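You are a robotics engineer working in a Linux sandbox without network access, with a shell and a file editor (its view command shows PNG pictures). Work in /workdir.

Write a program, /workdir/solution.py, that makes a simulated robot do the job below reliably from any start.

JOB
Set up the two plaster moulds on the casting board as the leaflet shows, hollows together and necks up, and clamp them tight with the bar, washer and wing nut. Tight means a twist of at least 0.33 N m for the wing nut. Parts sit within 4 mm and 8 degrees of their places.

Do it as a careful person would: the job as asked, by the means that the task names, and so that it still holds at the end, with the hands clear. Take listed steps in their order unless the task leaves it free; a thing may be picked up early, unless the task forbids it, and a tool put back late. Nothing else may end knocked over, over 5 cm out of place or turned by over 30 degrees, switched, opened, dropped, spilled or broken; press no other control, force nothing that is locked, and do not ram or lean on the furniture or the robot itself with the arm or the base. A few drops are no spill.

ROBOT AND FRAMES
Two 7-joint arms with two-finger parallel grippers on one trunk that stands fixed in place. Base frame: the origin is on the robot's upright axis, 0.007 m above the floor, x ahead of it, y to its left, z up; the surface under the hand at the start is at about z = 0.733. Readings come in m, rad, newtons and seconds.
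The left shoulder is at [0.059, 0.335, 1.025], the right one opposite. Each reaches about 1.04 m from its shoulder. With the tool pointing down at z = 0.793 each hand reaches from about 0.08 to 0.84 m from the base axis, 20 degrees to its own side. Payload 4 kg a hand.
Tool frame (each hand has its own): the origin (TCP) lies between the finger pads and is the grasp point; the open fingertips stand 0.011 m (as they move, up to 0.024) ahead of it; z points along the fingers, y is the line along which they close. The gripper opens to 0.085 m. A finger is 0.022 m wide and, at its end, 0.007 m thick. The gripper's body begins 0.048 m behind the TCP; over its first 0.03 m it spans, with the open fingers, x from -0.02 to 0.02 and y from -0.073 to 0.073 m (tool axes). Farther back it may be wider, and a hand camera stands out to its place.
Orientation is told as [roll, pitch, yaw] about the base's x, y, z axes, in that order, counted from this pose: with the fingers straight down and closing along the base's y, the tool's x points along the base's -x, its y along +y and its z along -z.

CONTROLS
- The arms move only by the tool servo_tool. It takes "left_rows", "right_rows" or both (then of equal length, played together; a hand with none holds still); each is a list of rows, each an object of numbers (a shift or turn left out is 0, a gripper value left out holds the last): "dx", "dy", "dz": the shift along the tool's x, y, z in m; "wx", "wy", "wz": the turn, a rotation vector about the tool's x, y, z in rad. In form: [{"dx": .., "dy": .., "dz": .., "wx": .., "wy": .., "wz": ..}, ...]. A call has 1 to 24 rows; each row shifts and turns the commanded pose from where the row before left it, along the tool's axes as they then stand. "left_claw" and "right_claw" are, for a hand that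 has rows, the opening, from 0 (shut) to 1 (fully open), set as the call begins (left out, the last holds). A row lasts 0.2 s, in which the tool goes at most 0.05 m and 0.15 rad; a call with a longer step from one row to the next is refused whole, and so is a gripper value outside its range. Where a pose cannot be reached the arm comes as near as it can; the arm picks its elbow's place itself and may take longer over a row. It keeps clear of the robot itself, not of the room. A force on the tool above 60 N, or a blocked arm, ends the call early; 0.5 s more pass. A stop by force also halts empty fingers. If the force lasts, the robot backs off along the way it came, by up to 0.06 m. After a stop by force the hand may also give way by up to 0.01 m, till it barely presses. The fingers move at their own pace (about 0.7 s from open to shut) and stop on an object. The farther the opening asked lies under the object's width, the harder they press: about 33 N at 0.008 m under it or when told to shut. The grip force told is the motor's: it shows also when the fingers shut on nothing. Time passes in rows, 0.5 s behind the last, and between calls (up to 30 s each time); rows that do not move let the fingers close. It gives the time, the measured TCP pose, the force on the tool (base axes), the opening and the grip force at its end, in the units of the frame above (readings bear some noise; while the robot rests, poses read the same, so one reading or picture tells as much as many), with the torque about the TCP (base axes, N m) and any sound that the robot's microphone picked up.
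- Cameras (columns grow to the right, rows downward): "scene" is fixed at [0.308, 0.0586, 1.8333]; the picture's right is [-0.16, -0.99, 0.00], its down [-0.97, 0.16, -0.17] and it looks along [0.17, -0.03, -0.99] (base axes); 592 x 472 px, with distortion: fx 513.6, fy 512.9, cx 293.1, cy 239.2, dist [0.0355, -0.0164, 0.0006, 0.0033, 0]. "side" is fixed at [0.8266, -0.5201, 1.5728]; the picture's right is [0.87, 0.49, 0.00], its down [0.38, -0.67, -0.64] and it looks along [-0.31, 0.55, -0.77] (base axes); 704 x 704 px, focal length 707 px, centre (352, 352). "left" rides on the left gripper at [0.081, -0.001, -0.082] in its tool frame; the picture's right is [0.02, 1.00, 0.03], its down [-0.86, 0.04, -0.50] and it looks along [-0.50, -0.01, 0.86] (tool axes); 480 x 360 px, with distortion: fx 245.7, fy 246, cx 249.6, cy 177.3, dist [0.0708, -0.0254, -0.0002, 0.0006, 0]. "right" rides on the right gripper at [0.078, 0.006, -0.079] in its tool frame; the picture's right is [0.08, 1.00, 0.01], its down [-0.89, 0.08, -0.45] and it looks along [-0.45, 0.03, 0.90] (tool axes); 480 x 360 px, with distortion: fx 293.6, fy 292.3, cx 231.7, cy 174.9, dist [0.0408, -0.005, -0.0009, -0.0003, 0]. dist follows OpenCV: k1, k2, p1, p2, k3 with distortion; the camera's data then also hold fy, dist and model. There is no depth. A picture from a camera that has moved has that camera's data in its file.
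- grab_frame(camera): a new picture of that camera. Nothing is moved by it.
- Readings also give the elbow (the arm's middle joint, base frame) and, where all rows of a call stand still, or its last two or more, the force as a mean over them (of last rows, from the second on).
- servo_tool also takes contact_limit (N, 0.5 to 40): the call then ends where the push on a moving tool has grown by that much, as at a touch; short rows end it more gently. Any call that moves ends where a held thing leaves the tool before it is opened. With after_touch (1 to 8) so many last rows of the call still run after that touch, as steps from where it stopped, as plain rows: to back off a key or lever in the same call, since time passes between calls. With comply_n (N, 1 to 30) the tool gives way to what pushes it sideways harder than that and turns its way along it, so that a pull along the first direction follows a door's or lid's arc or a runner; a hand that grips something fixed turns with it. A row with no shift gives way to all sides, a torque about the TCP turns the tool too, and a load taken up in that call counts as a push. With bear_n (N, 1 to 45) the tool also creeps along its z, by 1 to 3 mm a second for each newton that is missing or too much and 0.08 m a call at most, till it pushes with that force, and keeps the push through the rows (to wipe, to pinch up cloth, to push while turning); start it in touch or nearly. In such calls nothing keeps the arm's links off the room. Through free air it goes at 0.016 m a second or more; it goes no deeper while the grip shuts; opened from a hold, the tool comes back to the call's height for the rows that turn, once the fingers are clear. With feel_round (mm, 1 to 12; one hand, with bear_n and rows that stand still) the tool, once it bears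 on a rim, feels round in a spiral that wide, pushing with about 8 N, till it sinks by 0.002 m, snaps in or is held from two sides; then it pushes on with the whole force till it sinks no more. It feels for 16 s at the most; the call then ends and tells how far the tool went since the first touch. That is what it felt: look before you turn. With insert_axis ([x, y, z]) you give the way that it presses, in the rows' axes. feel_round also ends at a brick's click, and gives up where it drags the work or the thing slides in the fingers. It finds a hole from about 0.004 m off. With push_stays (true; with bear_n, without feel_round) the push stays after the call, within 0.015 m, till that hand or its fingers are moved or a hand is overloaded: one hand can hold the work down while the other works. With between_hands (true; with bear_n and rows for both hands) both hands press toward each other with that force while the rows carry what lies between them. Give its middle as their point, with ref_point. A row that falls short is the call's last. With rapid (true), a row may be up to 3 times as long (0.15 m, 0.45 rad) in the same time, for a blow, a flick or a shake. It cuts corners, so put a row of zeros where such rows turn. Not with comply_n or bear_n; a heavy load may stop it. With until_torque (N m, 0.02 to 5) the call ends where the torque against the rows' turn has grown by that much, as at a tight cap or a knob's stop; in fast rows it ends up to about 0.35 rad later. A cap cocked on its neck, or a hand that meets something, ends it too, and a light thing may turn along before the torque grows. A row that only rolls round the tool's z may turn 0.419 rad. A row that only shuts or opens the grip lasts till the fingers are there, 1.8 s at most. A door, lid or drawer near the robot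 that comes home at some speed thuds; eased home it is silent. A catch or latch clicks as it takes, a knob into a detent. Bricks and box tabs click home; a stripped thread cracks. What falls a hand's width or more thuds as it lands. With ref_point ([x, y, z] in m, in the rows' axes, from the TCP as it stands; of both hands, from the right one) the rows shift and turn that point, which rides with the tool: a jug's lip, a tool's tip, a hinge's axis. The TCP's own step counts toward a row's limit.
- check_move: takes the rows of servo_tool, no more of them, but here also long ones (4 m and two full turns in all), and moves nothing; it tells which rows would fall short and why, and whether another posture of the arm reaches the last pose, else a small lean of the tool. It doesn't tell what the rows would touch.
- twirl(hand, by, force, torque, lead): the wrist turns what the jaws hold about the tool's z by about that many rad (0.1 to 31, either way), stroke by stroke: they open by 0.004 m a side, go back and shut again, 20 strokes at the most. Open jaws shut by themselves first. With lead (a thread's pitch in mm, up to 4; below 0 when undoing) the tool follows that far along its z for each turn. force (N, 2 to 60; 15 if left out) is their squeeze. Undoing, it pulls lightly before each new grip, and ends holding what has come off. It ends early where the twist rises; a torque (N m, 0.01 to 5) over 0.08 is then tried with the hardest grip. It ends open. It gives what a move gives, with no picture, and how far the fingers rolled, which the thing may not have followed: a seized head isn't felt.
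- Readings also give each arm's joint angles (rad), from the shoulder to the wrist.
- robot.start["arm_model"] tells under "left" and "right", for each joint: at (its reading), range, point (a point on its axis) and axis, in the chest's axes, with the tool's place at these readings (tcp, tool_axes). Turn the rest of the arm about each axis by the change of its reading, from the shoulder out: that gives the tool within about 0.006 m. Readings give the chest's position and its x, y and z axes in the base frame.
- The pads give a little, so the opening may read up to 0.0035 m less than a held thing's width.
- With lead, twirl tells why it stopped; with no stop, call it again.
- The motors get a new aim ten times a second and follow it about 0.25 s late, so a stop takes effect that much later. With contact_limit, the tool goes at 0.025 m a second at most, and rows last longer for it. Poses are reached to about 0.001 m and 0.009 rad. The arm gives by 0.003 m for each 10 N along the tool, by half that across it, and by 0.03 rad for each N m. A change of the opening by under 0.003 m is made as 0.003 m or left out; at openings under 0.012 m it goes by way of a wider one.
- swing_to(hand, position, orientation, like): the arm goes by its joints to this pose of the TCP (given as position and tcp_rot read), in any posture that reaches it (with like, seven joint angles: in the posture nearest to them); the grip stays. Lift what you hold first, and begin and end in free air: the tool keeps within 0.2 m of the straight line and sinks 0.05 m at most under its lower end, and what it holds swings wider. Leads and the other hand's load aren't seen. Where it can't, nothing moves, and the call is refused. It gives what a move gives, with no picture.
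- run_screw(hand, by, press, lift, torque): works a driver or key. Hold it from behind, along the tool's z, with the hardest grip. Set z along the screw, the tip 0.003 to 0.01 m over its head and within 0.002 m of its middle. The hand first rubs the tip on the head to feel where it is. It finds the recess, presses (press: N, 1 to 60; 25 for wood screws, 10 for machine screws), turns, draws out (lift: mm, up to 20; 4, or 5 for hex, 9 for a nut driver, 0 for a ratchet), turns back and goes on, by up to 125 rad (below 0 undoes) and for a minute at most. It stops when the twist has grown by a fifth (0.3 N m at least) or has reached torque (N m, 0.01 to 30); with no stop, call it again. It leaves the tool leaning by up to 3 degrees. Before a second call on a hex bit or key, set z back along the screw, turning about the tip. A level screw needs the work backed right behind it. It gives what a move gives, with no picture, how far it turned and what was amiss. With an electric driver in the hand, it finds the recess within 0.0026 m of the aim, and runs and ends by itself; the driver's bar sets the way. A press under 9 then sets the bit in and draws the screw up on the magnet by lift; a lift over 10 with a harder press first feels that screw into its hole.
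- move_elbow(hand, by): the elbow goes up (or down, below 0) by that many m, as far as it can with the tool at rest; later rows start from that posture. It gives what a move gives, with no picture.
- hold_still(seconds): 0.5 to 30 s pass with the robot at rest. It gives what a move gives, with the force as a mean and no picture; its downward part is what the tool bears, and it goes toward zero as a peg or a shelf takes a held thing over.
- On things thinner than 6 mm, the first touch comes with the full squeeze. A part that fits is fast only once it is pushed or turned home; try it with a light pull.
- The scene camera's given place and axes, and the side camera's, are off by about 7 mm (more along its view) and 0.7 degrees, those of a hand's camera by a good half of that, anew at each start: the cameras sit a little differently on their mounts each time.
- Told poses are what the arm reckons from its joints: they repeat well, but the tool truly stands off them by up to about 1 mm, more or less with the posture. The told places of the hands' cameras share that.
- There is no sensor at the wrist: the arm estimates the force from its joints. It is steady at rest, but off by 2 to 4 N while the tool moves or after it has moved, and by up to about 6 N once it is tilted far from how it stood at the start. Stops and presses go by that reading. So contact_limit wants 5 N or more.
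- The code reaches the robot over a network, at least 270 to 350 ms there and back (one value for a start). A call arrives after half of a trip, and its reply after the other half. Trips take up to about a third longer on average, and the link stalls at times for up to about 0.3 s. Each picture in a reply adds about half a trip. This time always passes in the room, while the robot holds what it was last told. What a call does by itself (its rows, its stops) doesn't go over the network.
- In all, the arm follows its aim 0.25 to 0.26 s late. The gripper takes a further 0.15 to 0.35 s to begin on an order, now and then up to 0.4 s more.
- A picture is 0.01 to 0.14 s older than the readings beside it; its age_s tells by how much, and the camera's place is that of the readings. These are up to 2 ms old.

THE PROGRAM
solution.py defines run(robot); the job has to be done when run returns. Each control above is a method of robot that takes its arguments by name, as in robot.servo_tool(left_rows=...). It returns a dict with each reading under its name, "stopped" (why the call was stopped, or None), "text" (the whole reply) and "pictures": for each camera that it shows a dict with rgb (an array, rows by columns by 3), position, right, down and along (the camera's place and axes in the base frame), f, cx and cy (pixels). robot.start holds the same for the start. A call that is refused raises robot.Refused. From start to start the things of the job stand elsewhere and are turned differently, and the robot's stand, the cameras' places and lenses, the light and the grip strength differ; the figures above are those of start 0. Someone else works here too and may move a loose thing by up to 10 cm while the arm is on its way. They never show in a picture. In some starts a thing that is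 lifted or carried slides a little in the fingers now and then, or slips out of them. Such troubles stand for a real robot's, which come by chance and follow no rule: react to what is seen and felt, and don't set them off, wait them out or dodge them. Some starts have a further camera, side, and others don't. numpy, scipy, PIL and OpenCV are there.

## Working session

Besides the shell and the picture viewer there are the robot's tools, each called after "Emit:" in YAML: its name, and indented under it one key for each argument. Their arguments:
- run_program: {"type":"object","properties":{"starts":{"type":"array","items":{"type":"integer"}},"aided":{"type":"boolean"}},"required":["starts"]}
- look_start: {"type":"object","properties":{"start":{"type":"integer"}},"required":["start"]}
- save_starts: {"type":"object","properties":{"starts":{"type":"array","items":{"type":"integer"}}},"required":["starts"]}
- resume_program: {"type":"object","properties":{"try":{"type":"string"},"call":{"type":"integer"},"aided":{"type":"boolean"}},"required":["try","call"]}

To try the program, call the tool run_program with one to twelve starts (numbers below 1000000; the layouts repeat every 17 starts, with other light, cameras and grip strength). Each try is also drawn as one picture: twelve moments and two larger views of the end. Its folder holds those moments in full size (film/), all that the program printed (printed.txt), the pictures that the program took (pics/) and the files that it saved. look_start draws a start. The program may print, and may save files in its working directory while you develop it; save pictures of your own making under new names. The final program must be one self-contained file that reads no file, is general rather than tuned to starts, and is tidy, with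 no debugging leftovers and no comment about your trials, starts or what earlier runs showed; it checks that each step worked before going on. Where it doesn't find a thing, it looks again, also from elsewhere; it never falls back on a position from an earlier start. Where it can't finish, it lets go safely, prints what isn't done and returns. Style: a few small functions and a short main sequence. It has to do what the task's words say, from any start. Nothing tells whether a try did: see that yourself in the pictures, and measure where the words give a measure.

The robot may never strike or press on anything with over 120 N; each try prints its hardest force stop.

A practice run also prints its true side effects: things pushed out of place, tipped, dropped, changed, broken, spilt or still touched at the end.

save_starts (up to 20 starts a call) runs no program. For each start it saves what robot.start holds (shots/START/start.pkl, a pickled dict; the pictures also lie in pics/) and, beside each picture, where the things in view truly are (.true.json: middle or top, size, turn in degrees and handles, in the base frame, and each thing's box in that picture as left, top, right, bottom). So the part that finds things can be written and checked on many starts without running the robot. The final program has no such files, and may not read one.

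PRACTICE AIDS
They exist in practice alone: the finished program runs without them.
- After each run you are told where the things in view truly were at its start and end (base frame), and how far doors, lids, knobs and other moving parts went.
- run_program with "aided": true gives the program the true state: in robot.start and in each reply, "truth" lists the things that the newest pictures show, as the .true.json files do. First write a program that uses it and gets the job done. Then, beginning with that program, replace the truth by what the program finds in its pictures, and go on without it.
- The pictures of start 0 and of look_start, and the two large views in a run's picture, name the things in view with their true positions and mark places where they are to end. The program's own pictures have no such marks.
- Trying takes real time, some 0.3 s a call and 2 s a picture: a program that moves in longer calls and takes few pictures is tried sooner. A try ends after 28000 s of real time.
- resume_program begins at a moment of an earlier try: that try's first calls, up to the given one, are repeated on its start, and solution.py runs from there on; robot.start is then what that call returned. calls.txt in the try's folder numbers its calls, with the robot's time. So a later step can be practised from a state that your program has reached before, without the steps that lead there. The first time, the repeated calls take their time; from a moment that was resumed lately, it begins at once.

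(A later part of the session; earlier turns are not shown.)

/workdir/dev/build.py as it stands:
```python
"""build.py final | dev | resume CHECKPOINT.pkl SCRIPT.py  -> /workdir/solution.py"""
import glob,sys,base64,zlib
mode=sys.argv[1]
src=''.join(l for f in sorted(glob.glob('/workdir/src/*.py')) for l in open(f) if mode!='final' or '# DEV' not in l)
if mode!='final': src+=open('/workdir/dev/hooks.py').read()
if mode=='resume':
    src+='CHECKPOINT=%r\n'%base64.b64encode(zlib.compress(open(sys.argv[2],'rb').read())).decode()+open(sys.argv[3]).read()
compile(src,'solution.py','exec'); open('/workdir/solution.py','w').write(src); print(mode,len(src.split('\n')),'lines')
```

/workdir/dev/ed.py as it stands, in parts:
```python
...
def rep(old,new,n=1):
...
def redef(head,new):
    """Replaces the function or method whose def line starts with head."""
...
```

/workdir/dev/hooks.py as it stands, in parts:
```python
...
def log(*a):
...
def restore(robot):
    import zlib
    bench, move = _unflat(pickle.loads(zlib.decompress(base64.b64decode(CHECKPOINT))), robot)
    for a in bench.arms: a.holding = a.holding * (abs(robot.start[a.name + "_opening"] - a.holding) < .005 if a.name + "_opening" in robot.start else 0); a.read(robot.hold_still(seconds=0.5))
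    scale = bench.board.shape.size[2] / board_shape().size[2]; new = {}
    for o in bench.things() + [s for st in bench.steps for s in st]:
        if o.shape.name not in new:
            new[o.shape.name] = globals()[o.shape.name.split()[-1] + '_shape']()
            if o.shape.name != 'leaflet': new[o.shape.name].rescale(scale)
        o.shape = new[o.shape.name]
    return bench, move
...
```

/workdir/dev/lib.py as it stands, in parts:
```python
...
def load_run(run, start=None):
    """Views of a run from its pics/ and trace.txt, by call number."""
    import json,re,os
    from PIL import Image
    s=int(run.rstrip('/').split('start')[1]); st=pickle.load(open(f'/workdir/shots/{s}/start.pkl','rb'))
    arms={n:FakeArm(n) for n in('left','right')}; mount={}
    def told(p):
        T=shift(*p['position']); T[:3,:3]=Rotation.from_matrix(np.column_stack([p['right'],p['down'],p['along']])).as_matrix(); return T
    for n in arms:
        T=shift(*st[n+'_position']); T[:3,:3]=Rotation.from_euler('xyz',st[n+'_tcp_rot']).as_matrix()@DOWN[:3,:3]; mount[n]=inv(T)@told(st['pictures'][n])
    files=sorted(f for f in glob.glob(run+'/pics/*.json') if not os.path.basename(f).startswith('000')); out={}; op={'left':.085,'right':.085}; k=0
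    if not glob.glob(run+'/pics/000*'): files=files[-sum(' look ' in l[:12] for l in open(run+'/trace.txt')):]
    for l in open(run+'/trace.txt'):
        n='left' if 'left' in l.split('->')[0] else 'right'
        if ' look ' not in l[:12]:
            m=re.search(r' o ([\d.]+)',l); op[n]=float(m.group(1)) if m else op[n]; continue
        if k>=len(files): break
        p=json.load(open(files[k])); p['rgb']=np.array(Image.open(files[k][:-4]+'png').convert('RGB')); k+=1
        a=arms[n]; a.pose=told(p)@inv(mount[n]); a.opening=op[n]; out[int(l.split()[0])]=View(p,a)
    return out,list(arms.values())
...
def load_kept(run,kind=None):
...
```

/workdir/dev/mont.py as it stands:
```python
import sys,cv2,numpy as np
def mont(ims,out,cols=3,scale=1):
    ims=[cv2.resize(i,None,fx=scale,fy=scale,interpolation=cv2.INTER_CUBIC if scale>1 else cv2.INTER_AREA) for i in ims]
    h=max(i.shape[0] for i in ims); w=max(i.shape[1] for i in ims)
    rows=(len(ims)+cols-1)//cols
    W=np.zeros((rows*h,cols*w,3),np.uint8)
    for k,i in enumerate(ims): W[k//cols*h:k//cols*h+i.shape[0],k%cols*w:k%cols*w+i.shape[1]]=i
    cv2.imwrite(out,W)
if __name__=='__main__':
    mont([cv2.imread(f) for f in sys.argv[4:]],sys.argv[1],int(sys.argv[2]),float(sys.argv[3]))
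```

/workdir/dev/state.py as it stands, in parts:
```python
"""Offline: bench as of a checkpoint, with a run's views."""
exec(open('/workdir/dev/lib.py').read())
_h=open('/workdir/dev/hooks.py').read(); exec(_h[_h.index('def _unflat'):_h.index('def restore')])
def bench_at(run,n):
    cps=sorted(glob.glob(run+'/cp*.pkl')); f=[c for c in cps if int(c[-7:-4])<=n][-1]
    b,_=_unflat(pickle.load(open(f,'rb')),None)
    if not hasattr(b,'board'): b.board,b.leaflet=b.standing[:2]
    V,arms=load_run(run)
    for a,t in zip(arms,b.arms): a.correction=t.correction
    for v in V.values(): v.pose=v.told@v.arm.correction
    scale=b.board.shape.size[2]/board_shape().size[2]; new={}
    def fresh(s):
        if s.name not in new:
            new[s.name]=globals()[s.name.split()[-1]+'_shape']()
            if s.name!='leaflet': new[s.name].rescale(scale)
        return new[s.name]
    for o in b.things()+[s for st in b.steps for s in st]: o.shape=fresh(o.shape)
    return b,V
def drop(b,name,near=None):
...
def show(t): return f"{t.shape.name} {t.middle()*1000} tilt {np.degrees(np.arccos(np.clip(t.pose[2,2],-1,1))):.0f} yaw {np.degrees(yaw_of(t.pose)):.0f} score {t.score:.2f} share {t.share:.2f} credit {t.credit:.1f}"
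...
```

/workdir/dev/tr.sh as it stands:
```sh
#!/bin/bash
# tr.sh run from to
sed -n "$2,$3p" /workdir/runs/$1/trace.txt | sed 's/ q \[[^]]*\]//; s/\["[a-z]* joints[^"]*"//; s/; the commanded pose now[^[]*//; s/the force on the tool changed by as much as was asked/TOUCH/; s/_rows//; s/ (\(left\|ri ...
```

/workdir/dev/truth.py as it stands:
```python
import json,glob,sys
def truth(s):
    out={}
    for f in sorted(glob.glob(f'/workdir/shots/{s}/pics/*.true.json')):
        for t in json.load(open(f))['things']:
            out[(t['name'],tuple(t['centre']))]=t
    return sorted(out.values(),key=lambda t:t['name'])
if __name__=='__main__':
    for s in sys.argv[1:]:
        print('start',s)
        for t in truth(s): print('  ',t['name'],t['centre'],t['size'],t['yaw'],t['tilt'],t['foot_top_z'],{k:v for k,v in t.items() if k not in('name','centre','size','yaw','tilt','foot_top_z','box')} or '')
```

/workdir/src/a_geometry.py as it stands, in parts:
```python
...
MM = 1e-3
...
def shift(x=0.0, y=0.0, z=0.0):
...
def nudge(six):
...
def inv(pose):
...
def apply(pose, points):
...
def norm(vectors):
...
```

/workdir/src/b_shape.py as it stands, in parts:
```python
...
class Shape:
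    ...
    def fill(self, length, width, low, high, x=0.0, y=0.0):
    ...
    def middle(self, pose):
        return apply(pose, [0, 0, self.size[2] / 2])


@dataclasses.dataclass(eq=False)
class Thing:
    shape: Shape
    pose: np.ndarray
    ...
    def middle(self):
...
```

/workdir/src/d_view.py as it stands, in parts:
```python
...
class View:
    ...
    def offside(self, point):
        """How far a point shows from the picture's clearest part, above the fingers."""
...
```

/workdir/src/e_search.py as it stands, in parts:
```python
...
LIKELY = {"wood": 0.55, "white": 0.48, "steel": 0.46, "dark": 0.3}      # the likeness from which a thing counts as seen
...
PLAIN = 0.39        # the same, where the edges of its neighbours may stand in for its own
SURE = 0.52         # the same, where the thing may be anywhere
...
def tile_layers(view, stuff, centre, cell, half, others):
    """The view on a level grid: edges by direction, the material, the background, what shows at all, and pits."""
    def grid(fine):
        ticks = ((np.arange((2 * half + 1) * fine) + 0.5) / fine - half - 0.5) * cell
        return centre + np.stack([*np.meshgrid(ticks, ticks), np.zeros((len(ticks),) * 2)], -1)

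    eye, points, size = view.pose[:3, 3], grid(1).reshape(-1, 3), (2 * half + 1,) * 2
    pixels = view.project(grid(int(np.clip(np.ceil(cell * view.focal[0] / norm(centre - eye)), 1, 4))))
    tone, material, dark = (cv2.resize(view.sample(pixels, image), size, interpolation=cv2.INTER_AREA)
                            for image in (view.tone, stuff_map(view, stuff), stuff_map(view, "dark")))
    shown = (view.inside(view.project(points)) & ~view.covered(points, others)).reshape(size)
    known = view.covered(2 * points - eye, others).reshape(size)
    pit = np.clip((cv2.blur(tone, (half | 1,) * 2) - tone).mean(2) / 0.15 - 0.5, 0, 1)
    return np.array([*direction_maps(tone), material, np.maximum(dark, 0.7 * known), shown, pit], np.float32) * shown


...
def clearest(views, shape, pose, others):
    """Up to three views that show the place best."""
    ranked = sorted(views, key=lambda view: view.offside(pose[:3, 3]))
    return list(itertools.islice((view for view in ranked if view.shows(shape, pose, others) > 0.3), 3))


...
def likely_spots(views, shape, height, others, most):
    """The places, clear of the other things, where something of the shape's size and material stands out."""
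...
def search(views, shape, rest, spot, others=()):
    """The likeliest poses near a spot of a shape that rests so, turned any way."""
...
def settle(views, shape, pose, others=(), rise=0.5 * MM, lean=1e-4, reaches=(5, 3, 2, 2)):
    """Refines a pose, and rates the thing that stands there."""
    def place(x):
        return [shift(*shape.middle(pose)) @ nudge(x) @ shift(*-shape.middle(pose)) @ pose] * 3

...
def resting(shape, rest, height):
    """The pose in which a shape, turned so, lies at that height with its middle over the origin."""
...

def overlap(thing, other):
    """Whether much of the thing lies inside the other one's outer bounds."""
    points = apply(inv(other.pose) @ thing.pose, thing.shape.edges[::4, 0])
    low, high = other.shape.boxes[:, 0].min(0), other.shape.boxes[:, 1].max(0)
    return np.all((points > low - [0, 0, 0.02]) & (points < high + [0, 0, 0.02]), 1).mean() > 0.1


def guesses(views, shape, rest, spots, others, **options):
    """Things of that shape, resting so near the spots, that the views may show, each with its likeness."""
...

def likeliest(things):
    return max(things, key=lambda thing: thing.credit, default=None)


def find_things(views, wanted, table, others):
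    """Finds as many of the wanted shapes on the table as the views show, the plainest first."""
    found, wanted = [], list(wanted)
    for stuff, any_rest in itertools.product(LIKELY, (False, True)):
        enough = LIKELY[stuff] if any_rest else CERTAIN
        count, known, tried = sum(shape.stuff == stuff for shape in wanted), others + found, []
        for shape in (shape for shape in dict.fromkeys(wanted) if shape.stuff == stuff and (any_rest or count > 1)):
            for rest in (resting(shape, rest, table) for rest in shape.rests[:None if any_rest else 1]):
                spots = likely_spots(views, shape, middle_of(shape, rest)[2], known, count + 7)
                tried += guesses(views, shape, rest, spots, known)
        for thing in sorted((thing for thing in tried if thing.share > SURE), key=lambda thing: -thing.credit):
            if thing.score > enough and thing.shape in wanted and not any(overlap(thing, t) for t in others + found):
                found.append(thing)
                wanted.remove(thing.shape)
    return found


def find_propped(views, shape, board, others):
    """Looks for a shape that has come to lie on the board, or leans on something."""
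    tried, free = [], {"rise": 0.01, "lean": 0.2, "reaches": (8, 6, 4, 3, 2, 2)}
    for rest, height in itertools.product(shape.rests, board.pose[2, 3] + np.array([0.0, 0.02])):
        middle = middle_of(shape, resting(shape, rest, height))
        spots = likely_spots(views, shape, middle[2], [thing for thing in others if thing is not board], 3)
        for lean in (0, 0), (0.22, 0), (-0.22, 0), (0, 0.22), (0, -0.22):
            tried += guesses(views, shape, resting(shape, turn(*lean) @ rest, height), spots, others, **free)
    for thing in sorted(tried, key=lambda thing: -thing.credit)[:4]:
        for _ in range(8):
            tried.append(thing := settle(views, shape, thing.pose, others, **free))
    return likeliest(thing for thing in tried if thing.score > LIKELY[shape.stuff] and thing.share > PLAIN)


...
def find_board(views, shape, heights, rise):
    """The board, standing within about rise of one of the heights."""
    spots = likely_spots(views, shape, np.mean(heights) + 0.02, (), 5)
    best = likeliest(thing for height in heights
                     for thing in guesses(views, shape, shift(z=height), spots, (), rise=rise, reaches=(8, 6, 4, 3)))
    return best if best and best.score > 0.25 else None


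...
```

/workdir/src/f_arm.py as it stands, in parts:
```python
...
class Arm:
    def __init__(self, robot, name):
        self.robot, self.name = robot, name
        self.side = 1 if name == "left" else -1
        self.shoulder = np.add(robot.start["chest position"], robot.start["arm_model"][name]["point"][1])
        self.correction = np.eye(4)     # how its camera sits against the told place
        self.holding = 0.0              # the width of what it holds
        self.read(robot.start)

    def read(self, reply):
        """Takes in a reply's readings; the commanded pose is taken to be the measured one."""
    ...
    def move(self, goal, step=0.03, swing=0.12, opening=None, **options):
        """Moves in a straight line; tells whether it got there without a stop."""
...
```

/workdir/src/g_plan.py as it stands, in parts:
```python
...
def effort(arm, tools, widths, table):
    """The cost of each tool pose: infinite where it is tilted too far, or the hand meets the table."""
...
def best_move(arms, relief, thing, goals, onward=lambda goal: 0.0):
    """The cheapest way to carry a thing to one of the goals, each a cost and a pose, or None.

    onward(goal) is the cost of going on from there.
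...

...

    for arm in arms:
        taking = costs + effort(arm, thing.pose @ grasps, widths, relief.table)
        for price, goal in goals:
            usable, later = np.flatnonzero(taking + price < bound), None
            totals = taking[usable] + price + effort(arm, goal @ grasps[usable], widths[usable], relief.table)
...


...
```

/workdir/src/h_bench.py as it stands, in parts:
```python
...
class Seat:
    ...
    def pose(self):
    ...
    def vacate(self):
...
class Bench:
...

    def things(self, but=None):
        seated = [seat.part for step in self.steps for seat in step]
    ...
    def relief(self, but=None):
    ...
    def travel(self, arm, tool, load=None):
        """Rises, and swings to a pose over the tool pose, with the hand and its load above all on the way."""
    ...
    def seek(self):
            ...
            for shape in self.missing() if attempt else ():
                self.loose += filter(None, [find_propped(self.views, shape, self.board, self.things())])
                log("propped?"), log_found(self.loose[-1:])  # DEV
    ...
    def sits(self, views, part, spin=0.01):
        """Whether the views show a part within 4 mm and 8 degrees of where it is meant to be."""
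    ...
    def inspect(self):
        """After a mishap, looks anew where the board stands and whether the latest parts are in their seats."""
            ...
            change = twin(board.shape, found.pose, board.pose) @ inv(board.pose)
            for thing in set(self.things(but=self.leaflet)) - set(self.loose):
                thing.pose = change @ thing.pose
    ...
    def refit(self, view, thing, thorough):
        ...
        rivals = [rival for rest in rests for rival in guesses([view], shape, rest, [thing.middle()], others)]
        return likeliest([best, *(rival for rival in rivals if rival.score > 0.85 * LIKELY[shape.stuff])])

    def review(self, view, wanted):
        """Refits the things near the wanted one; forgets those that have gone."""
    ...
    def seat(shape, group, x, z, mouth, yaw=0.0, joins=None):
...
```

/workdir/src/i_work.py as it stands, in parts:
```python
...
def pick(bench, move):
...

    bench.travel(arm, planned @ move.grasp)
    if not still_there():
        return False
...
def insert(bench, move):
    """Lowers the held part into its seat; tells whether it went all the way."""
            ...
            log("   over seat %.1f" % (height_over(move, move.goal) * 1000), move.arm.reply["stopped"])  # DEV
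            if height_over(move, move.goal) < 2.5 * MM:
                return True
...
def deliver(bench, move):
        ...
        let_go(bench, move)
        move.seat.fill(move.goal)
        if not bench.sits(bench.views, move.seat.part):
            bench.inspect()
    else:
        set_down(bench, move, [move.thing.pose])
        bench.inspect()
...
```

```bash
cd /workdir && grep -c DROPPED runs/024*/log.txt | tr '\n' ' '; python3 - <<'E'
import glob,re,collections
D=collections.defaultdict(list)
for f in sorted(glob.glob('runs/019*/log.txt')+glob.glob('runs/02*/log.txt')):
    for l in open(f):
        m=re.search(r'MOVE (.*?) (left|right)',l)
        if m: name=m.group(1)
        m=re.search(r'over seat ([-\d.]+) (\w+)',l)
        if m: D[name].append((float(m.group(1)),m.group(2)[0]))
print()
for k,v in D.items():
    v.sort(); print(k,len(v),v[0],v[len(v)//2],v[-3:])
print(' '.join('%.1f%s'%x for x in D['wing nut']))
E
grep -E "^\[(39[0-9]|48[0-9]|49[0-9]|50[0-9]|51[0-9])\]" runs/024_start63/log.txt | cut -c1-130; python3 - <<'E'
import cv2,sys
sys.path.insert(0,'dev')
from mont import mont
import glob
fs=[f for f in sorted(glob.glob('runs/024_start63/o*review.jpg')) if int(f.split('/o')[1][:3]) in (386,390,394,396,436,488,494,498)]
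print(fs)
mont([cv2.imread(f)[100:620,220:740] for f in fs],'/tmp/m.png',4,0.75)
E
```

```text
runs/024_start114/log.txt:0 runs/024_start17/log.txt:1 runs/024_start34/log.txt:0 runs/024_start51/log.txt:0 runs/024_start63/log.txt:3 runs/024_start68/log.txt:0 runs/024_start80/log.txt:4 runs/024_start97/log.txt:0 
mould foot 44 (-1.0, 'N') (-0.1, 's') [(0.9, 'N'), (6.4, 'N'), (6.4, 's')]
mould half 84 (-1.1, 'N') (-0.2, 'N') [(0.6, 'N'), (0.6, 'N'), (1.6, 'N')]
mould collar 42 (-1.5, 'N') (-0.5, 'N') [(0.2, 'N'), (0.5, 'N'), (0.5, 'N')]
clamp bar 21 (-0.6, 'N') (0.0, 'N') [(0.7, 'N'), (0.8, 's'), (1.5, 's')]
washer 27 (-2.1, 'N') (-0.2, 'N') [(3.1, 'N'), (3.1, 's'), (3.3, 's')]
wing nut 20 (-0.8, 'N') (1.4, 's') [(2.2, 'N'), (2.3, 's'), (2.3, 's')]
-0.8N -0.4N -0.1N -0.1N 0.6N 0.8N 1.0N 1.0N 1.1s 1.4N 1.4s 1.5N 1.5N 1.5s 1.8N 1.9s 2.1N 2.2N 2.3s 2.3s
[390]    review wing nut 0.73 (0.26 0.26) moved 67.5 err [ 1.   0.1 -0.5] yaw -2.0 tilt 98.5/98
[390] MOVE wing nut left SIDE cost 1.06 from [638.4 286.3 772.8] to [534.3 332.6 773.2] tilts [-33.5  45. ] w 46 gap 9 cpu 85
[392]    review wing nut 0.73 (0.73 0.65) moved 3.6 err [ 0.3 -0.7 -0.6] yaw 4.4 tilt 98.5/98
[394]    review wing nut 0.72 (0.72 0.47) moved 0.9 err [ 0.  -1.1 -0.7] yaw 5.3 tilt 98.5/98
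[396]    review wing nut 0.28 (0.28 0.38) moved 2.1 err [ 0.7  0.3 -0.5] yaw 3.8 tilt 98.5/98
[483]   found wing nut [633.7 279.3 755.1] 0.65/0.52 err [ 0.7 -0.7 -0.9] yaw 1.1 tilt 98.5/98
[483] MOVE wing nut left SIDE cost 1.09 from [638.  286.2 773.3] to [533.9 332.  773.9] tilts [-33.5  45. ] w 46 gap 9 cpu 116
[486]    review wing nut 0.54 (0.41 0.64) moved 2.1 err [ 0.2 -0.5 -0.9] yaw 4.8 tilt 98.5/98
[488]    review wing nut 0.71 (0.78 0.45) moved 9.2 err [ 0.5 -1.9 -1.2] yaw 14.4 tilt 115.0/98
[488] MOVE wing nut left SIDE cost 1.46 from [637.  288.6 772.6] to [542.  364.7 771.8] tilts [-40.  55.] w 46 gap 9 cpu 117
[494]    review wing nut 0.72 (0.66 0.39) moved 8.3 err [ 0.6 -1.3 -0.7] yaw 5.4 tilt 98.5/98
[494] MOVE wing nut left SIDE cost 1.05 from [637.9 286.7 772.3] to [534.6 333.1 774.7] tilts [ 38.5 -40. ] w 46 gap 9 cpu 118
[498]    review wing nut 0.73 (0.73 0.66) moved 3.4 err [ 0.3 -0.1 -0.7] yaw 0.1 tilt 98.5/98
[500]    review wing nut 0.73 (0.73 0.57) moved 0.3 err [ 0.1 -0.2 -0.7] yaw 0.1 tilt 98.5/98
[502]    review wing nut 0.75 (0.75 0.45) moved 0.5 err [ 0.1 -0.  -0.6] yaw 0.8 tilt 98.5/98
[510]    held wing nut share 0.53 [-0.7 -0.3  2.1  0.5 -7.7  1.2]
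[510]        err [ 1.7  2.5 -2. ] yaw -11.0 tilt 19.4/19
[515]   found wing nut [538.6 338.6 759.5] 0.73/0.63 err [ 0.6 -0.4 -0.5] yaw 1.1 tilt 0.0/0
[515] MOVE wing nut left seat cost 0.00 from [538.6 338.6 778.1] to [576.3  69.2 948.5] tilts [0. 0.] w 46 gap 9 cpu 122
[519]    review wing nut 0.73 (0.73 0.73) moved 1.5 err [ 0.4  0.5 -0.5] yaw -0.3 tilt 0.0/0
['runs/024_start63/o386_review.jpg', 'runs/024_start63/o390_review.jpg', 'runs/024_start63/o394_review.jpg', 'runs/024_start63/o396_review.jpg', 'runs/024_start63/o436_review.jpg', 'runs/024_start63/o488_review.jpg', 'runs/024_start63/o494_review.jpg', 'runs/024_start63/o498_review.jpg']
```

View /tmp/m.png

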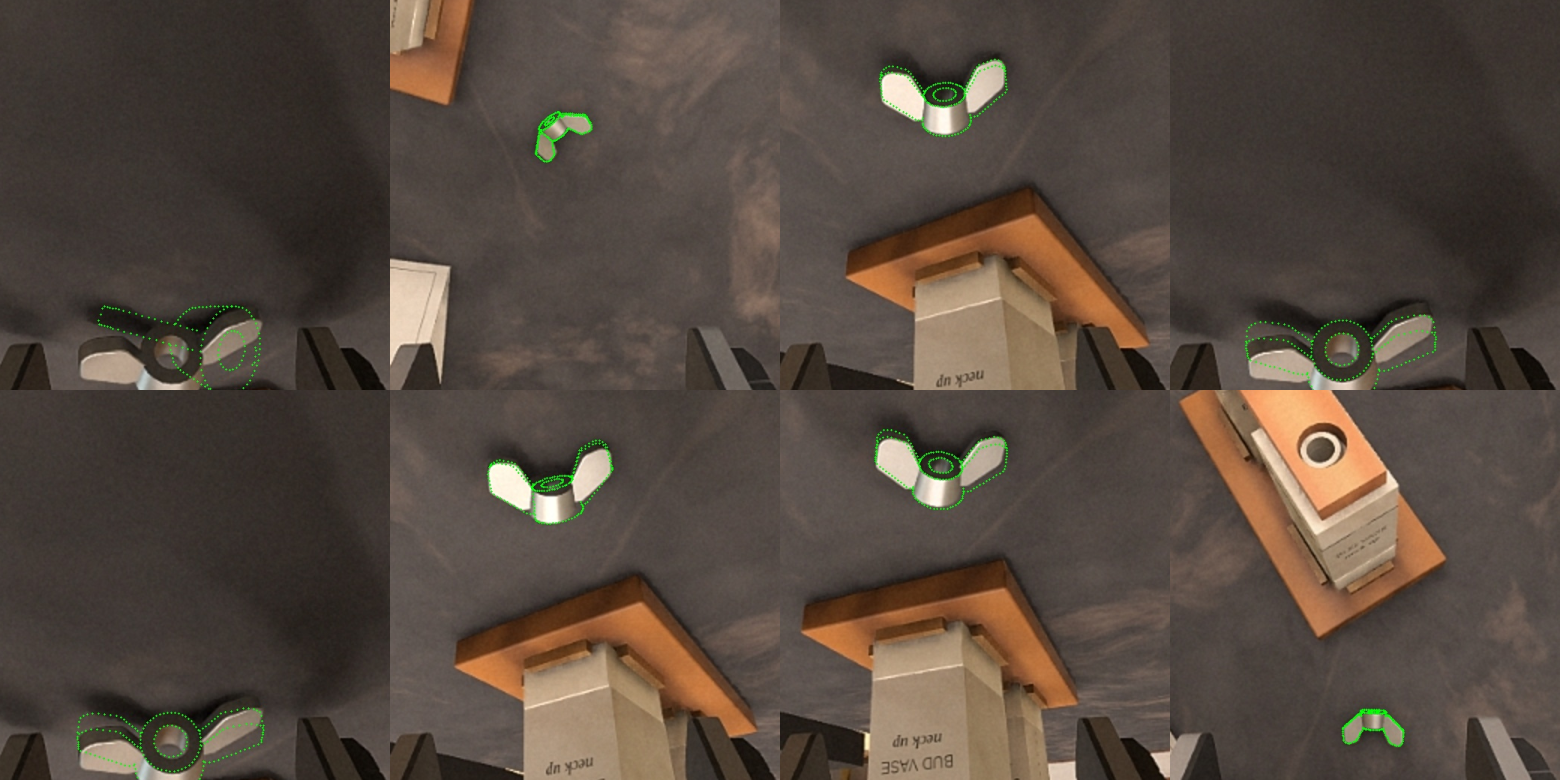

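```bash
cd /workdir && python3 - <<'E'
import glob,re,collections,numpy as np
D=collections.defaultdict(list)
for f in sorted(glob.glob('runs/01[789]*/log.txt')+glob.glob('runs/02*/log.txt')):
    for l in open(f):
        m=re.search(r'(review|other) (.*?) ([\d.]+) \(([\d.]+) ([\d.]+)\) moved ([\d.]+) (?:err \[([-\d. ]+)\])?',l)
        if m:
            e=np.linalg.norm([float(x) for x in m.group(7).split()]) if m.group(7) else 99
            gone=e>15 or (float(m.group(6))>15)
            D[m.group(2),gone].append((float(m.group(5)),float(m.group(4))))
for k,v in sorted(D.items()):
    v.sort(); print(k,len(v),v[-8:] if k[1] else v[:8])
E
```

```text
('clamp bar', False) 101 [(0.78, 0.37), (0.79, 0.97), (0.79, 0.97), (0.81, 0.47), (0.81, 0.58), (0.84, 0.58), (0.85, 0.53), (0.85, 0.76)]
('clamp bar', True) 2 [(0.11, 0.0), (0.16, 0.52)]
('mould collar', False) 188 [(0.6, 0.85), (0.64, 0.86), (0.66, 0.89), (0.66, 0.89), (0.67, 0.88), (0.68, 0.89), (0.69, 0.87), (0.7, 0.86)]
('mould collar', np.True_) 1 [(0.05, 0.0)]
('mould foot', False) 187 [(0.58, 0.85), (0.58, 0.87), (0.7, 0.0), (0.73, 0.0), (0.74, 0.93), (0.76, 0.9), (0.77, 0.59), (0.77, 0.76)]
('mould foot', np.True_) 3 [(0.09, 0.0), (0.49, 0.34), (0.5, 0.64)]
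('mould half', False) 369 [(0.65, 0.4), (0.65, 0.47), (0.67, 0.75), (0.67, 0.8), (0.69, 0.8), (0.7, 0.67), (0.71, 0.09), (0.72, 0.62)]
('washer', False) 143 [(0.32, 0.41), (0.37, 0.52), (0.4, 0.6), (0.44, 0.38), (0.45, 0.43), (0.45, 0.44), (0.46, 0.39), (0.46, 0.45)]
('washer', np.True_) 1 [(0.05, 0.0)]
('wing nut', False) 278 [(0.18, 0.24), (0.28, 0.59), (0.29, 0.51), (0.3, 0.5), (0.31, 0.62), (0.32, 0.54), (0.33, 0.42), (0.33, 0.64)]
('wing nut', True) 32 [(0.4, 0.48), (0.43, 0.49), (0.43, 0.5), (0.46, 0.5), (0.48, 0.58), (0.49, 0.57), (0.5, 0.52), (0.5, 0.59)]
```

```bash
cd /workdir && export OMP_NUM_THREADS=1 OPENBLAS_NUM_THREADS=1 && python3 - <<'E'
exec(open('dev/ed.py').read())
rep('''        self.read(robot.start)
''','''        self.tried = []                 # the tool poses of its grasps since a part was last seated
        self.read(robot.start)
''')
rep('''        taking = costs + effort(arm, thing.pose @ grasps, widths, relief.table)
''','''        taking = costs + effort(arm, thing.pose @ grasps, widths, relief.table)
        taking += sum(0.25 * (norm(norm(thing.pose @ grasps - tool)) < 0.4) for tool in arm.tried)
''')
rep('''        move.seat.fill(move.goal)
        if not bench.sits(bench.views, move.seat.part):
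            bench.inspect()''','''        move.seat.fill(move.goal)
        for arm in bench.arms:
            arm.tried = []
        if not bench.sits(bench.views, move.seat.part):
            bench.inspect()''')
rep('''    bench.travel(arm, planned @ move.grasp)
''','''    arm.tried.append(planned @ move.grasp)
    bench.travel(arm, planned @ move.grasp)
''')
rep('''move.goal) < 2.5 * MM''','''move.goal) < 3.5 * MM''')
rep("for a in bench.arms: a.holding =","for a in bench.arms: a.tried = getattr(a, 'tried', []); a.holding =")
E
sed -i 's/    for a,t in zip(arms,b.arms): a.correction=t.correction/&; t.tried=[]/' dev/state.py
python3 dev/build.py dev; grep -E "^\[(41[0-9])\]" runs/024_start80/log.txt | cut -c1-130; bash dev/tr.sh 024_start80 410 419 150;  bash dev/tr.sh 024_start63 350 359 150
```

```text
dev 1609 lines
[417]    held wing nut share 0.54 [ -3.1   0.3  -2.2   0.  -10.4  -2.2]
[417]        err [-0.3  0.7 -0. ] yaw -0.7 tilt 19.2/16
[418] DROPPED
410 servo {left: (1, [0.2, 0.3, 0.4, -5.6, -1.0, 0.8]), contact_limit: 7} -> t999 [ 539.8 -135.6  770.5] F [-0.8, -1.8, 2.0] T [0.04, -0.02, 0.15] o 0
411 servo {left: (13, [-12.3, 0.0, 8.6, 0.0, 0.0, -0.0]), contact_limit: 6} -> t1001 [ 540.9 -136.5  767.1] F [-2.1, -1.3, 3.0] T [-0.02, -0.03, 0.07]
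412 servo {left: (1, [2.2, 0.0, -1.5, 0.0, -0.0, 0.0])} -> t1002 [ 540.6 -135.8  769.6] F [-0.7, -2.5, 0.4] T [0.18, -0.08, 0.15] o 0.064 g 0.1  ]
413 servo {left: (1, [0.0, 0.0, 0.0, 0.0, 0.0, 0.0]), left_claw: 0.40} -> t1004 [ 540.7 -135.9  769.5] F [-0.7, -2.4, 0.5] T [0.19, -0.06, 0.14] o 0.0
414 servo {left: (3, [24.5, 0.1, -17.3, 0.0, -0.0, 0.0])} -> t1005 [ 540.9 -135.9  799.8] F [-1.4, -1.6, -1.3] T [0.13, -0.35, 0.18] o 0.0465 g 52.8  
415 servo {left: (8, [171.6, 0.6, -121.2, -0.0, 1.0, 0.0])} -> t1008 [ 539.9 -137.  1009.4] F [-2.2, -0.3, 0.9] T [0.01, -0.04, 0.02] o 0.0465 g 52.5 
416 swing {hand: left} -> t1021 [ 529.4  337.4 1016.8] F [-1.2, -1.9, 0.9] T [0.16, -0.15, -0.06] o 0.0465 g 53.1  []
417 look {camera: left}
418 servo {left: (12, [151.1, -0.3, 179.8, 2.2, 14.3, 4.8]), contact_limit: 7} -> t1029 [528.2 336.9 834.7] F [-1.7, -1.5, 1.0] T [0.12, -0.3, 0.0] o 
419 servo {left: (3, [-19.1, 0.0, -23.1, -0.0, -0.0, 0.0])} -> t1031 [528.5 336.4 864.5] F [-1.4, -2.9, -0.8] T [0.31, -0.27, 0.04] o 0.0339 g 0.0  ]
350 servo {left: (3, [3.6, 0.5, 1.9, -7.1, -288.9, 35.4]), contact_limit: 7} -> t852 [593.4 279.8 770.3] F [0.4, 0.0, -0.3] T [-0.11, 0.3, 0.05] o 0.0
351 servo {left: (13, [0.0, -0.0, 15.0, 0.0, 0.0, -0.0]), contact_limit: 6} -> t854 [594.  279.5 765.7] F [0.0, -0.1, 0.0] T [-0.05, 0.22, 0.09] o 0.0
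352 servo {left: (1, [-0.0, 0.0, -4.6, -0.0, 0.0, 0.0])} -> t855 [593.2 279.8 769.8] F [0.9, -0.1, -0.9] T [-0.04, 0.34, -0.03] o 0.0648 g 0.1  ]
353 servo {left: (1, [0.0, 0.0, 0.0, 0.0, 0.0, 0.0]), left_claw: 0.40} -> t857 [593.3 279.7 769.8] F [0.9, -0.6, -0.6] T [0.04, 0.36, -0.05] o 0.0463 
354 servo {left: (3, [-0.1, 0.1, -30.0, -0.0, 0.0, 0.0])} -> t859 [593.8 279.9 800. ] F [0.4, 0.3, 0.1] T [-0.07, 0.17, -0.04] o 0.0463 g 31.8  ]
355 servo {left: (6, [-0.4, 0.8, -179.9, -0.0, 0.0, 0.0])} -> t861 [592.7 280.1 979.9] F [1.8, 0.4, -0.4] T [-0.06, 0.18, -0.01] o 0.0463 g 32.0  ]
356 swing {hand: left} -> t865 [546.5 346.1 979.7] F [0.8, -1.2, -0.7] T [0.27, 0.12, 0.12] o 0.0463 g 31.9  []
357 look {camera: left}
358 servo {left: (10, [3.0, -0.1, 198.8, 0.1, 1.5, -0.7]), contact_limit: 7} -> t869 [547.1 345.9 921.1] F [0.1, -0.4, -0.4] T [0.04, 0.08, 0.13] o 0.
359 servo {left: (2, [-0.1, 0.0, -57.6, -0.0, -0.0, 0.0])} -> t870 [547.  346.1 979.3] F [-0.6, 0.6, -0.8] T [-0.17, -0.06, 0.19] o 0.034 g 0.1  ]
```

```bash
cd /workdir && export OMP_NUM_THREADS=1 OPENBLAS_NUM_THREADS=1 && python3 - <<'E'
exec(open('dev/ed.py').read())
redef('def find_propped(','''
def spots_on(support, shape):
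    """Spots all over the top of a thing, as close together as a search for the shape needs them."""
    counts = np.ceil(support.shape.size[:2] / max(0.6 * shape.size.max(), 0.029))
    grid = (np.mgrid[:counts[0], :counts[1]].reshape(2, -1).T + 0.5) / counts - 0.5
    return apply(support.pose, [[*spot, support.shape.boxes[0, 1, 2]] for spot in grid * support.shape.size[:2]])


def find_propped(views, shape, table, supports, others):
    """Looks for a shape that has come to lie on one of the supports, or leans on something."""
    def best(count):
        new = [thing for thing in tried if all(norm(thing.middle() - other.middle()) > 0.015 for other in others)]
        return sorted(new, key=lambda thing: -thing.credit)[:count]

    tried, free = [], {"rise": 0.01, "lean": 0.2, "reaches": (8, 6, 4, 3, 2, 2)}
    spots = [[x, y, table] for x, y, _ in likely_spots(views, shape, table + shape.size.min(), others, 6)]
    spots += [spot for support in supports for spot in spots_on(support, shape)]
    for rest, spot in itertools.product(shape.rests, spots):
        tried += guesses(views, shape, resting(shape, rest, spot[2]), [spot], others, **free)
    for thing, lean in itertools.product(best(6), ((0.3, 0), (-0.3, 0), (0, 0.3), (0, -0.3))):
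        tried += guesses(views, shape, shape.nudged(thing.pose, [0, 0, 0, *lean]), [thing.middle()], others, **free)
    for thing in best(4):
        for _ in range(8):
            tried.append(thing := settle(views, shape, thing.pose, others, **free))
    return [thing for thing in best(1) if thing.score > LIKELY[shape.stuff] and thing.share > PLAIN]
''')
rep('''        return apply(pose, [0, 0, self.size[2] / 2])
''','''        return apply(pose, [0, 0, self.size[2] / 2])

    def nudged(self, pose, six):
        """The pose, shifted and turned about the shape's middle."""
        return shift(*self.middle(pose)) @ nudge(six) @ shift(*-self.middle(pose)) @ pose
''')
rep('''[shift(*shape.middle(pose)) @ nudge(x) @ shift(*-shape.middle(pose)) @ pose] * 3''','''[shape.nudged(pose, x)] * 3''')
rep('''self.loose += filter(None, [find_propped(self.views, shape, self.board, self.things())])''','''self.loose += find_propped(self.views, shape, self.table, self.assembly(), self.things())''')
redef('    def things(','''
    def assembly(self):
        return [thing for thing in (self.board, *(seat.part for step in self.steps for seat in step)) if thing]

    def things(self, but=None):
        return [thing for thing in (*self.assembly(), self.leaflet, *self.loose) if thing and thing is not but]
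''')
rep('''for thing in set(self.things(but=self.leaflet)) - set(self.loose):''','''for thing in self.assembly():''')
E
cat > dev/t_prop.py <<'E'
exec(open('/workdir/dev/state.py').read())
from multiprocessing import Pool
def one(a):
    run,n,m,name,seated=a
    b,V=bench_at('runs/'+run,m); vs=[v for k,v in V.items() if n<k<=m]
    if seated:
        s=[s for st in b.steps for s in st if s.part][-1]; t=s.part; s.vacate()
    else: t=drop(b,name)
    t0=time.process_time(); f=find_propped(vs,t.shape,b.table,b.assembly(),b.things())
    return f"{run} {len(vs)} views {time.process_time()-t0:.0f}s\n   was {show(t)}\n   got {[show(g) for g in f]}"
with Pool(2) as p: print('\n'.join(p.map(one,[('023_start29',113,147,'nut',0),('023_start29',113,147,'washer',1),('020_start29',297,331,'bar',1),('020_start12',218,252,'collar',1),('024_start17',87,108,'foot',1),('024_start80',179,200,'half',1)])))
E
python3 dev/t_prop.py
```

```text
multiprocessing.pool.RemoteTraceback: 
"""
Traceback (most recent call last):
  File "/workdir/dev/t_prop.py", line 8, in one
    else: t=drop(b,name)
            ~~~~^^^^^^^^
  File "<string>", line 20, in drop
IndexError: list index out of range
"""

The above exception was the direct cause of the following exception:

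Traceback (most recent call last):
  File "/workdir/dev/t_prop.py", line 11, in <module>
    with Pool(2) as p: print('\n'.join(p.map(one,[('023_start29',113,147,'nut',0),('023_start29',113,147,'washer',1),('020_start29',297,331,'bar',1),('020_start12',218,252,'collar',1),('024_start17',87,108,'foot',1),('024_start80',179,200,'half',1)])))
                                       ~~~~~^^^^^^^^^^^^^^^^^^^^^^^^^^^^^^^^^^^^^^^^^^^^^^^^^^^^^^^^^^^^^^^^^^^^^^^^^^^^^^^^^^^^^^^^^^^^^^^^^^^^^^^^^^^^^^^^^^^^^^^^^^^^^^^^^^^^^^^^^^^^^^^^^^^^^^^^^^^^^^^^^^^^^^^^^^^^^^^^^^^^^^^^^^^^^^^^^^^^^^^^^^^^^^
IndexError: list index out of range
```

```bash
cd /workdir && export OMP_NUM_THREADS=1 OPENBLAS_NUM_THREADS=1 && python3 - <<'E'
s=open('dev/lib.py').read()
s=s.replace("st=pickle.load(open(f'/workdir/shots/{s}/start.pkl','rb'))","st=os.path.exists(f'/workdir/shots/{s}') and pickle.load(open(f'/workdir/shots/{s}/start.pkl','rb'))")
s=s.replace("""    for n in arms:
        T=shift(*st""","""    if not st:
        byf={round(k['view'].focal[0]):inv(k['view'].tool)@k['view'].told for k in load_kept(run)}
        for n in arms: f0=json.load(open(glob.glob(run+f'/pics/*_{n}.json')[0]))['f']; mount[n]=byf[min(byf,key=lambda f:abs(f-f0))]
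    for n in arms if st else ():
        T=shift(*st""")
open('dev/lib.py','w').write(s)
E
sed -i "s/    else: t=drop(b,name)/    else: t=Thing(b.missing()[0],np.eye(4))/" dev/t_prop.py; python3 dev/t_prop.py 2>&1 | tail -20 | cut -c1-200
```

```text
023_start29 15 views 79s
   was wing nut [ 0.    0.   12.08] tilt 0 yaw 0 score 0.00 share 0.00 credit 0.0
   got ['wing nut [500.5  400.02 759.59] tilt 179 yaw -152 score 0.66 share 0.66 credit 59.4']
023_start29 15 views 29s
   was washer [575.47  68.52 906.87] tilt 0 yaw 91 score 0.00 share 0.00 credit 0.0
   got ['washer [575.63  67.3  789.65] tilt 56 yaw 156 score 0.54 share 0.61 credit 20.3']
020_start29 15 views 28s
   was clamp bar [575.95  68.22 894.84] tilt 0 yaw 91 score 0.00 share 0.00 credit 0.0
   got ['clamp bar [576.16  67.81 895.15] tilt 0 yaw -89 score 0.84 share 0.85 credit 146.2']
020_start12 15 views 67s
   was mould collar [575.88 134.53 879.99] tilt 0 yaw 91 score 0.00 share 0.00 credit 0.0
   got ['mould collar [576.23 134.95 880.48] tilt 0 yaw -89 score 0.75 share 0.66 credit 117.0']
024_start17 9 views 60s
   was mould foot [664.7   95.53 763.95] tilt 0 yaw 54 score 0.00 share 0.00 credit 0.0
   got ['mould foot [665.73  95.89 763.68] tilt 0 yaw -126 score 0.63 share 0.88 credit 221.1']
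024_start80 9 views 102s
   was mould half [575.89 115.72 828.41] tilt 0 yaw -89 score 0.00 share 0.00 credit 0.0
   got ['mould half [587.24 108.28 797.95] tilt 94 yaw -178 score 0.58 share 0.73 credit 131.3']
```

```bash
cd /workdir && export OMP_NUM_THREADS=1 OPENBLAS_NUM_THREADS=1 && python3 - <<'E'
exec(open('dev/ed.py').read())
redef('def overlap(','''
def overlaps(thing, others, margin=0.0):
    """Whether much of the thing lies inside one of the others, widened by the margin."""
    points = 0.8 * apply(thing.pose, thing.shape.edges[::4, :1]) + 0.2 * thing.middle()
    for other in others:
        local, (low, high) = apply(inv(other.pose), points), other.shape.boxes.swapaxes(0, 1)
        if np.all((local > low - margin) & (local < high + margin), 2).any(1).mean() > 0.1:
            return True
    return False
''')
rep('''not any(overlap(thing, t) for t in others + found)''','''not overlaps(thing, others + found, margin)''')
rep('''    found, wanted = [], list(wanted)''','''    found, wanted, margin = [], list(wanted), np.array([3, 3, 20]) * MM''')
rep('''        new = [thing for thing in tried if all(norm(thing.middle() - other.middle()) > 0.015 for other in others)]
        return sorted(new, key=lambda thing: -thing.credit)[:count]''','''        return ranked(thing for thing in tried if not overlaps(thing, others))[:count]''')
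rep('''sorted((thing for thing in tried if thing.share > SURE), key=lambda thing: -thing.credit)''','''ranked(thing for thing in tried if thing.share > SURE)''')
rep('''def likeliest(things):
    return max(things, key=lambda thing: thing.credit, default=None)''','''def ranked(things):
    return sorted(things, key=lambda thing: -thing.credit)''')
rep('''    ranked = sorted(views, key=lambda view: view.offside(pose[:3, 3]))
    return list(itertools.islice((view for view in ranked if''','''    views = sorted(views, key=lambda view: view.offside(pose[:3, 3]))
    return list(itertools.islice((view for view in views if''')
rep('''    best = likeliest(thing for height in heights
                     for thing in guesses(views, shape, shift(z=height), spots, (), rise=rise, reaches=(8, 6, 4, 3)))
    return best if best and best.score > 0.25 else None''','''    tried = ranked(thing for height in heights
                   for thing in guesses(views, shape, shift(z=height), spots, (), rise=rise, reaches=(8, 6, 4, 3)))
    return tried[0] if tried and tried[0].score > 0.25 else None''')
rep('''likeliest([best, *(rival for rival in rivals if rival.score > 0.85 * LIKELY[shape.stuff])])''','''ranked([best, *(rival for rival in rivals if rival.score > 0.85 * LIKELY[shape.stuff])])[0]''')
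rep('''    pit = np.clip((cv2.blur(tone, (half | 1,) * 2) - tone).mean(2) / 0.15 - 0.5, 0, 1)''','''    pit = np.clip((cv2.blur(tone, (half | 1,) * 2) - tone).mean(2) / 0.15 - 0.5, 0.4 * known, 1)''')
E
grep -n likeliest src/*.py dev/*.py; python3 dev/t_prop.py 2>&1 | tail -20 | cut -c1-200; cat dev/t_parts.py
```

```text
src/e_search.py:127:    """The likeliest poses near a spot of a shape that rests so, turned any way."""
023_start29 15 views 82s
   was wing nut [ 0.    0.   12.08] tilt 0 yaw 0 score 0.00 share 0.00 credit 0.0
   got ['wing nut [500.5  400.02 759.59] tilt 179 yaw -152 score 0.66 share 0.66 credit 59.4']
023_start29 15 views 29s
   was washer [575.47  68.52 906.87] tilt 0 yaw 91 score 0.00 share 0.00 credit 0.0
   got ['washer [576.73  74.95 788.29] tilt 84 yaw 136 score 0.41 share 0.67 credit 16.7']
020_start29 15 views 27s
   was clamp bar [575.95  68.22 894.84] tilt 0 yaw 91 score 0.00 share 0.00 credit 0.0
   got ['clamp bar [576.16  67.81 895.15] tilt 0 yaw -89 score 0.84 share 0.85 credit 146.2']
020_start12 15 views 68s
   was mould collar [575.88 134.53 879.99] tilt 0 yaw 91 score 0.00 share 0.00 credit 0.0
   got ['mould collar [576.23 134.95 880.48] tilt 0 yaw -89 score 0.75 share 0.66 credit 117.0']
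024_start17 9 views 61s
   was mould foot [664.7   95.53 763.95] tilt 0 yaw 54 score 0.00 share 0.00 credit 0.0
   got ['mould foot [665.73  95.89 763.68] tilt 0 yaw -126 score 0.63 share 0.88 credit 221.1']
024_start80 9 views 109s
   was mould half [575.89 115.72 828.41] tilt 0 yaw -89 score 0.00 share 0.00 credit 0.0
   got ['mould half [576.66 115.28 828.37] tilt 0 yaw -89 score 0.58 share 0.70 credit 115.0']
from lib import *
NAMES={'washer':'thrust washer'}
def setup(f):
    s=int(f.split('start')[1].split('/')[0]); V=load_shots(f); arms=sorted({v.arm for v in V},key=lambda a:a.name)
    SH={k:globals()[k+'_shape']() for k in 'board foot half collar bar washer nut'.split()}
    SV=[v for v in V if v.tag=='survey']; P=find_board(SV,SH['board'],[.723,.747],.02).pose
    P,sc,q=calibrate([v for v in V if v.tag=='calib']+[v for v in SV if v.offside(P[:3,3])<0.45],arms,SH['board'],P)
    for v in V: v.pose=v.told@v.arm.correction
    for h in SH.values(): h.rescale(sc)
    leaf=leaflet_shape(); LP=find_leaflet([v for v in V if v.tag in('survey','calib')],P[2,3])
    T={}
    for v in V[:8]:
        for t in v.truth: T[(t['name'],round(t['centre'][0]*100),round(t['centre'][1]*100))]=t
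    return s,V,Thing(SH['board'],P),LP,SH,list(T.values()),sc,q
def err(t,T):
    tt=min([x for x in T if x['name']==NAMES.get(t.shape.name,t.shape.name)],key=lambda x:norm(t.middle()[:2]-x['centre'][:2]))
    per=t.shape.period or 1e-3; dy=yaw_of(t.pose)-np.radians(tt['yaw'])
    if t.shape.name=='wing nut': dy-=np.pi/2; per=2*np.pi
    return norm(t.middle()[:2]-tt['centre'][:2])*1000,abs(np.degrees((dy+per/2)%per-per/2))
if __name__=='__main__':
  for f in sorted(glob.glob('/workdir/runs/00[67]*/shots.pkl')):
    if len(sys.argv)>1 and f.split('start')[1].split('/')[0] not in sys.argv[1:]: continue
    t0=time.time(); s,V,B,L,SH,T,sc,q=setup(f); SV=[v for v in V if v.tag=='survey']+[v for v in V if v.tag=='calib'][:3]; t1=time.time()
    tb=[t for t in T if t['name']=='casting board'][0]
    F=find_things(SV,[SH[k] for k in 'foot foot half half half half collar collar bar washer nut'.split()],B.pose[2,3],[B,L])
    print(s,(B.pose[:3,3]-[*tb['centre'][:2],tb['foot_top_z'][0]])*1000,'sc %.2f%% q%.2f'%((sc-SCALES[s%17])*100,q),len(F),' '.join(f"{t.shape.name.split()[-1][0]}{t.score:.2f}"+('' if e[0]<3 and e[1]<4 else '(!%.0f %.0f)'%e) for t in F for e in [err(t,T)]),'%.0f %.0fs'%(t1-t0,time.time()-t1),flush=True)
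```

```bash
cd /workdir && export OMP_NUM_THREADS=1 OPENBLAS_NUM_THREADS=1 && (cd dev; timeout 560 python3 t_parts.py | cut -c1-170); python3 dev/build.py dev
```

```text
1 [0.67 0.33 0.14] sc 0.12% q0.75 11 b0.95 f0.89 f0.90 c0.86 c0.87 h0.85 h0.78 h0.74 h0.79 n0.74 w0.82(!510 0) 6 22s
15 [ 0.16 -0.07 -1.35] sc 0.53% q0.75 9 b0.92 c0.86 h0.82 h0.75 h0.72 h0.75 f0.92 f0.84 n0.55 6 36s
18 [-0.3   0.04  0.15] sc 0.11% q0.76 11 b0.94 f0.88 h0.88 c0.85 h0.84 f0.84 h0.82 c0.84 h0.80 n0.71 w0.72 6 22s
27 [-0.28  0.23 -0.17] sc 0.01% q0.76 11 b0.93 f0.87 h0.83 f0.80 h0.82 c0.82 h0.81 h0.77 c0.81 n0.69 w0.56 7 21s
3 [ 0.18 -0.1  -0.58] sc 0.38% q0.73 11 b0.90 f0.92 f0.89 c0.84 h0.84 h0.85 c0.82 h0.84 h0.82 n0.66 w0.56 6 20s
5 [-0.54 -0.95 -0.07] sc 0.22% q0.78 11 b0.92 f0.89 c0.87 h0.77 f0.87 h0.75 h0.84 c0.83 h0.78 n0.76 w0.82 6 21s
11 [-0.07  0.57 -0.23] sc 0.15% q0.78 11 b0.97 f0.84 f0.92 h0.80 c0.85 c0.77 h0.66 h0.59 h0.64 n0.75 w0.67 6 30s
16 [-0.91  0.54 -1.11] sc 0.34% q0.75 11 b0.93 f0.89 f0.87 h0.83 h0.78 h0.84 h0.78 c0.84 c0.83 n0.74 w0.58 6 22s
23 [-0.2  -0.3  -0.45] sc 0.06% q0.78 11 b0.94 f0.89 f0.91 c0.87 c0.80 h0.77 h0.80 h0.76 h0.72 n0.74 w0.51 7 23s
31 [-0.23  0.45  0.64] sc -0.06% q0.72 11 b0.96 c0.88 c0.86 h0.84 f0.86 f0.78 h0.75 h0.84 h0.81 n0.71 w0.70 6 23s
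8 [-0.   0.  -0.1] sc 0.08% q0.79 11 b0.95 f0.84 h0.85 h0.84 c0.83 f0.79 c0.76 h0.80 h0.77 n0.73 w0.59 6 22s
9 [ 0.55 -0.29  0.14] sc 0.37% q0.76 11 b0.94 f0.91 f0.89 c0.88 c0.86 h0.73 h0.77 h0.85 h0.77 n0.79 w0.78 6 21s
dev 1629 lines
```

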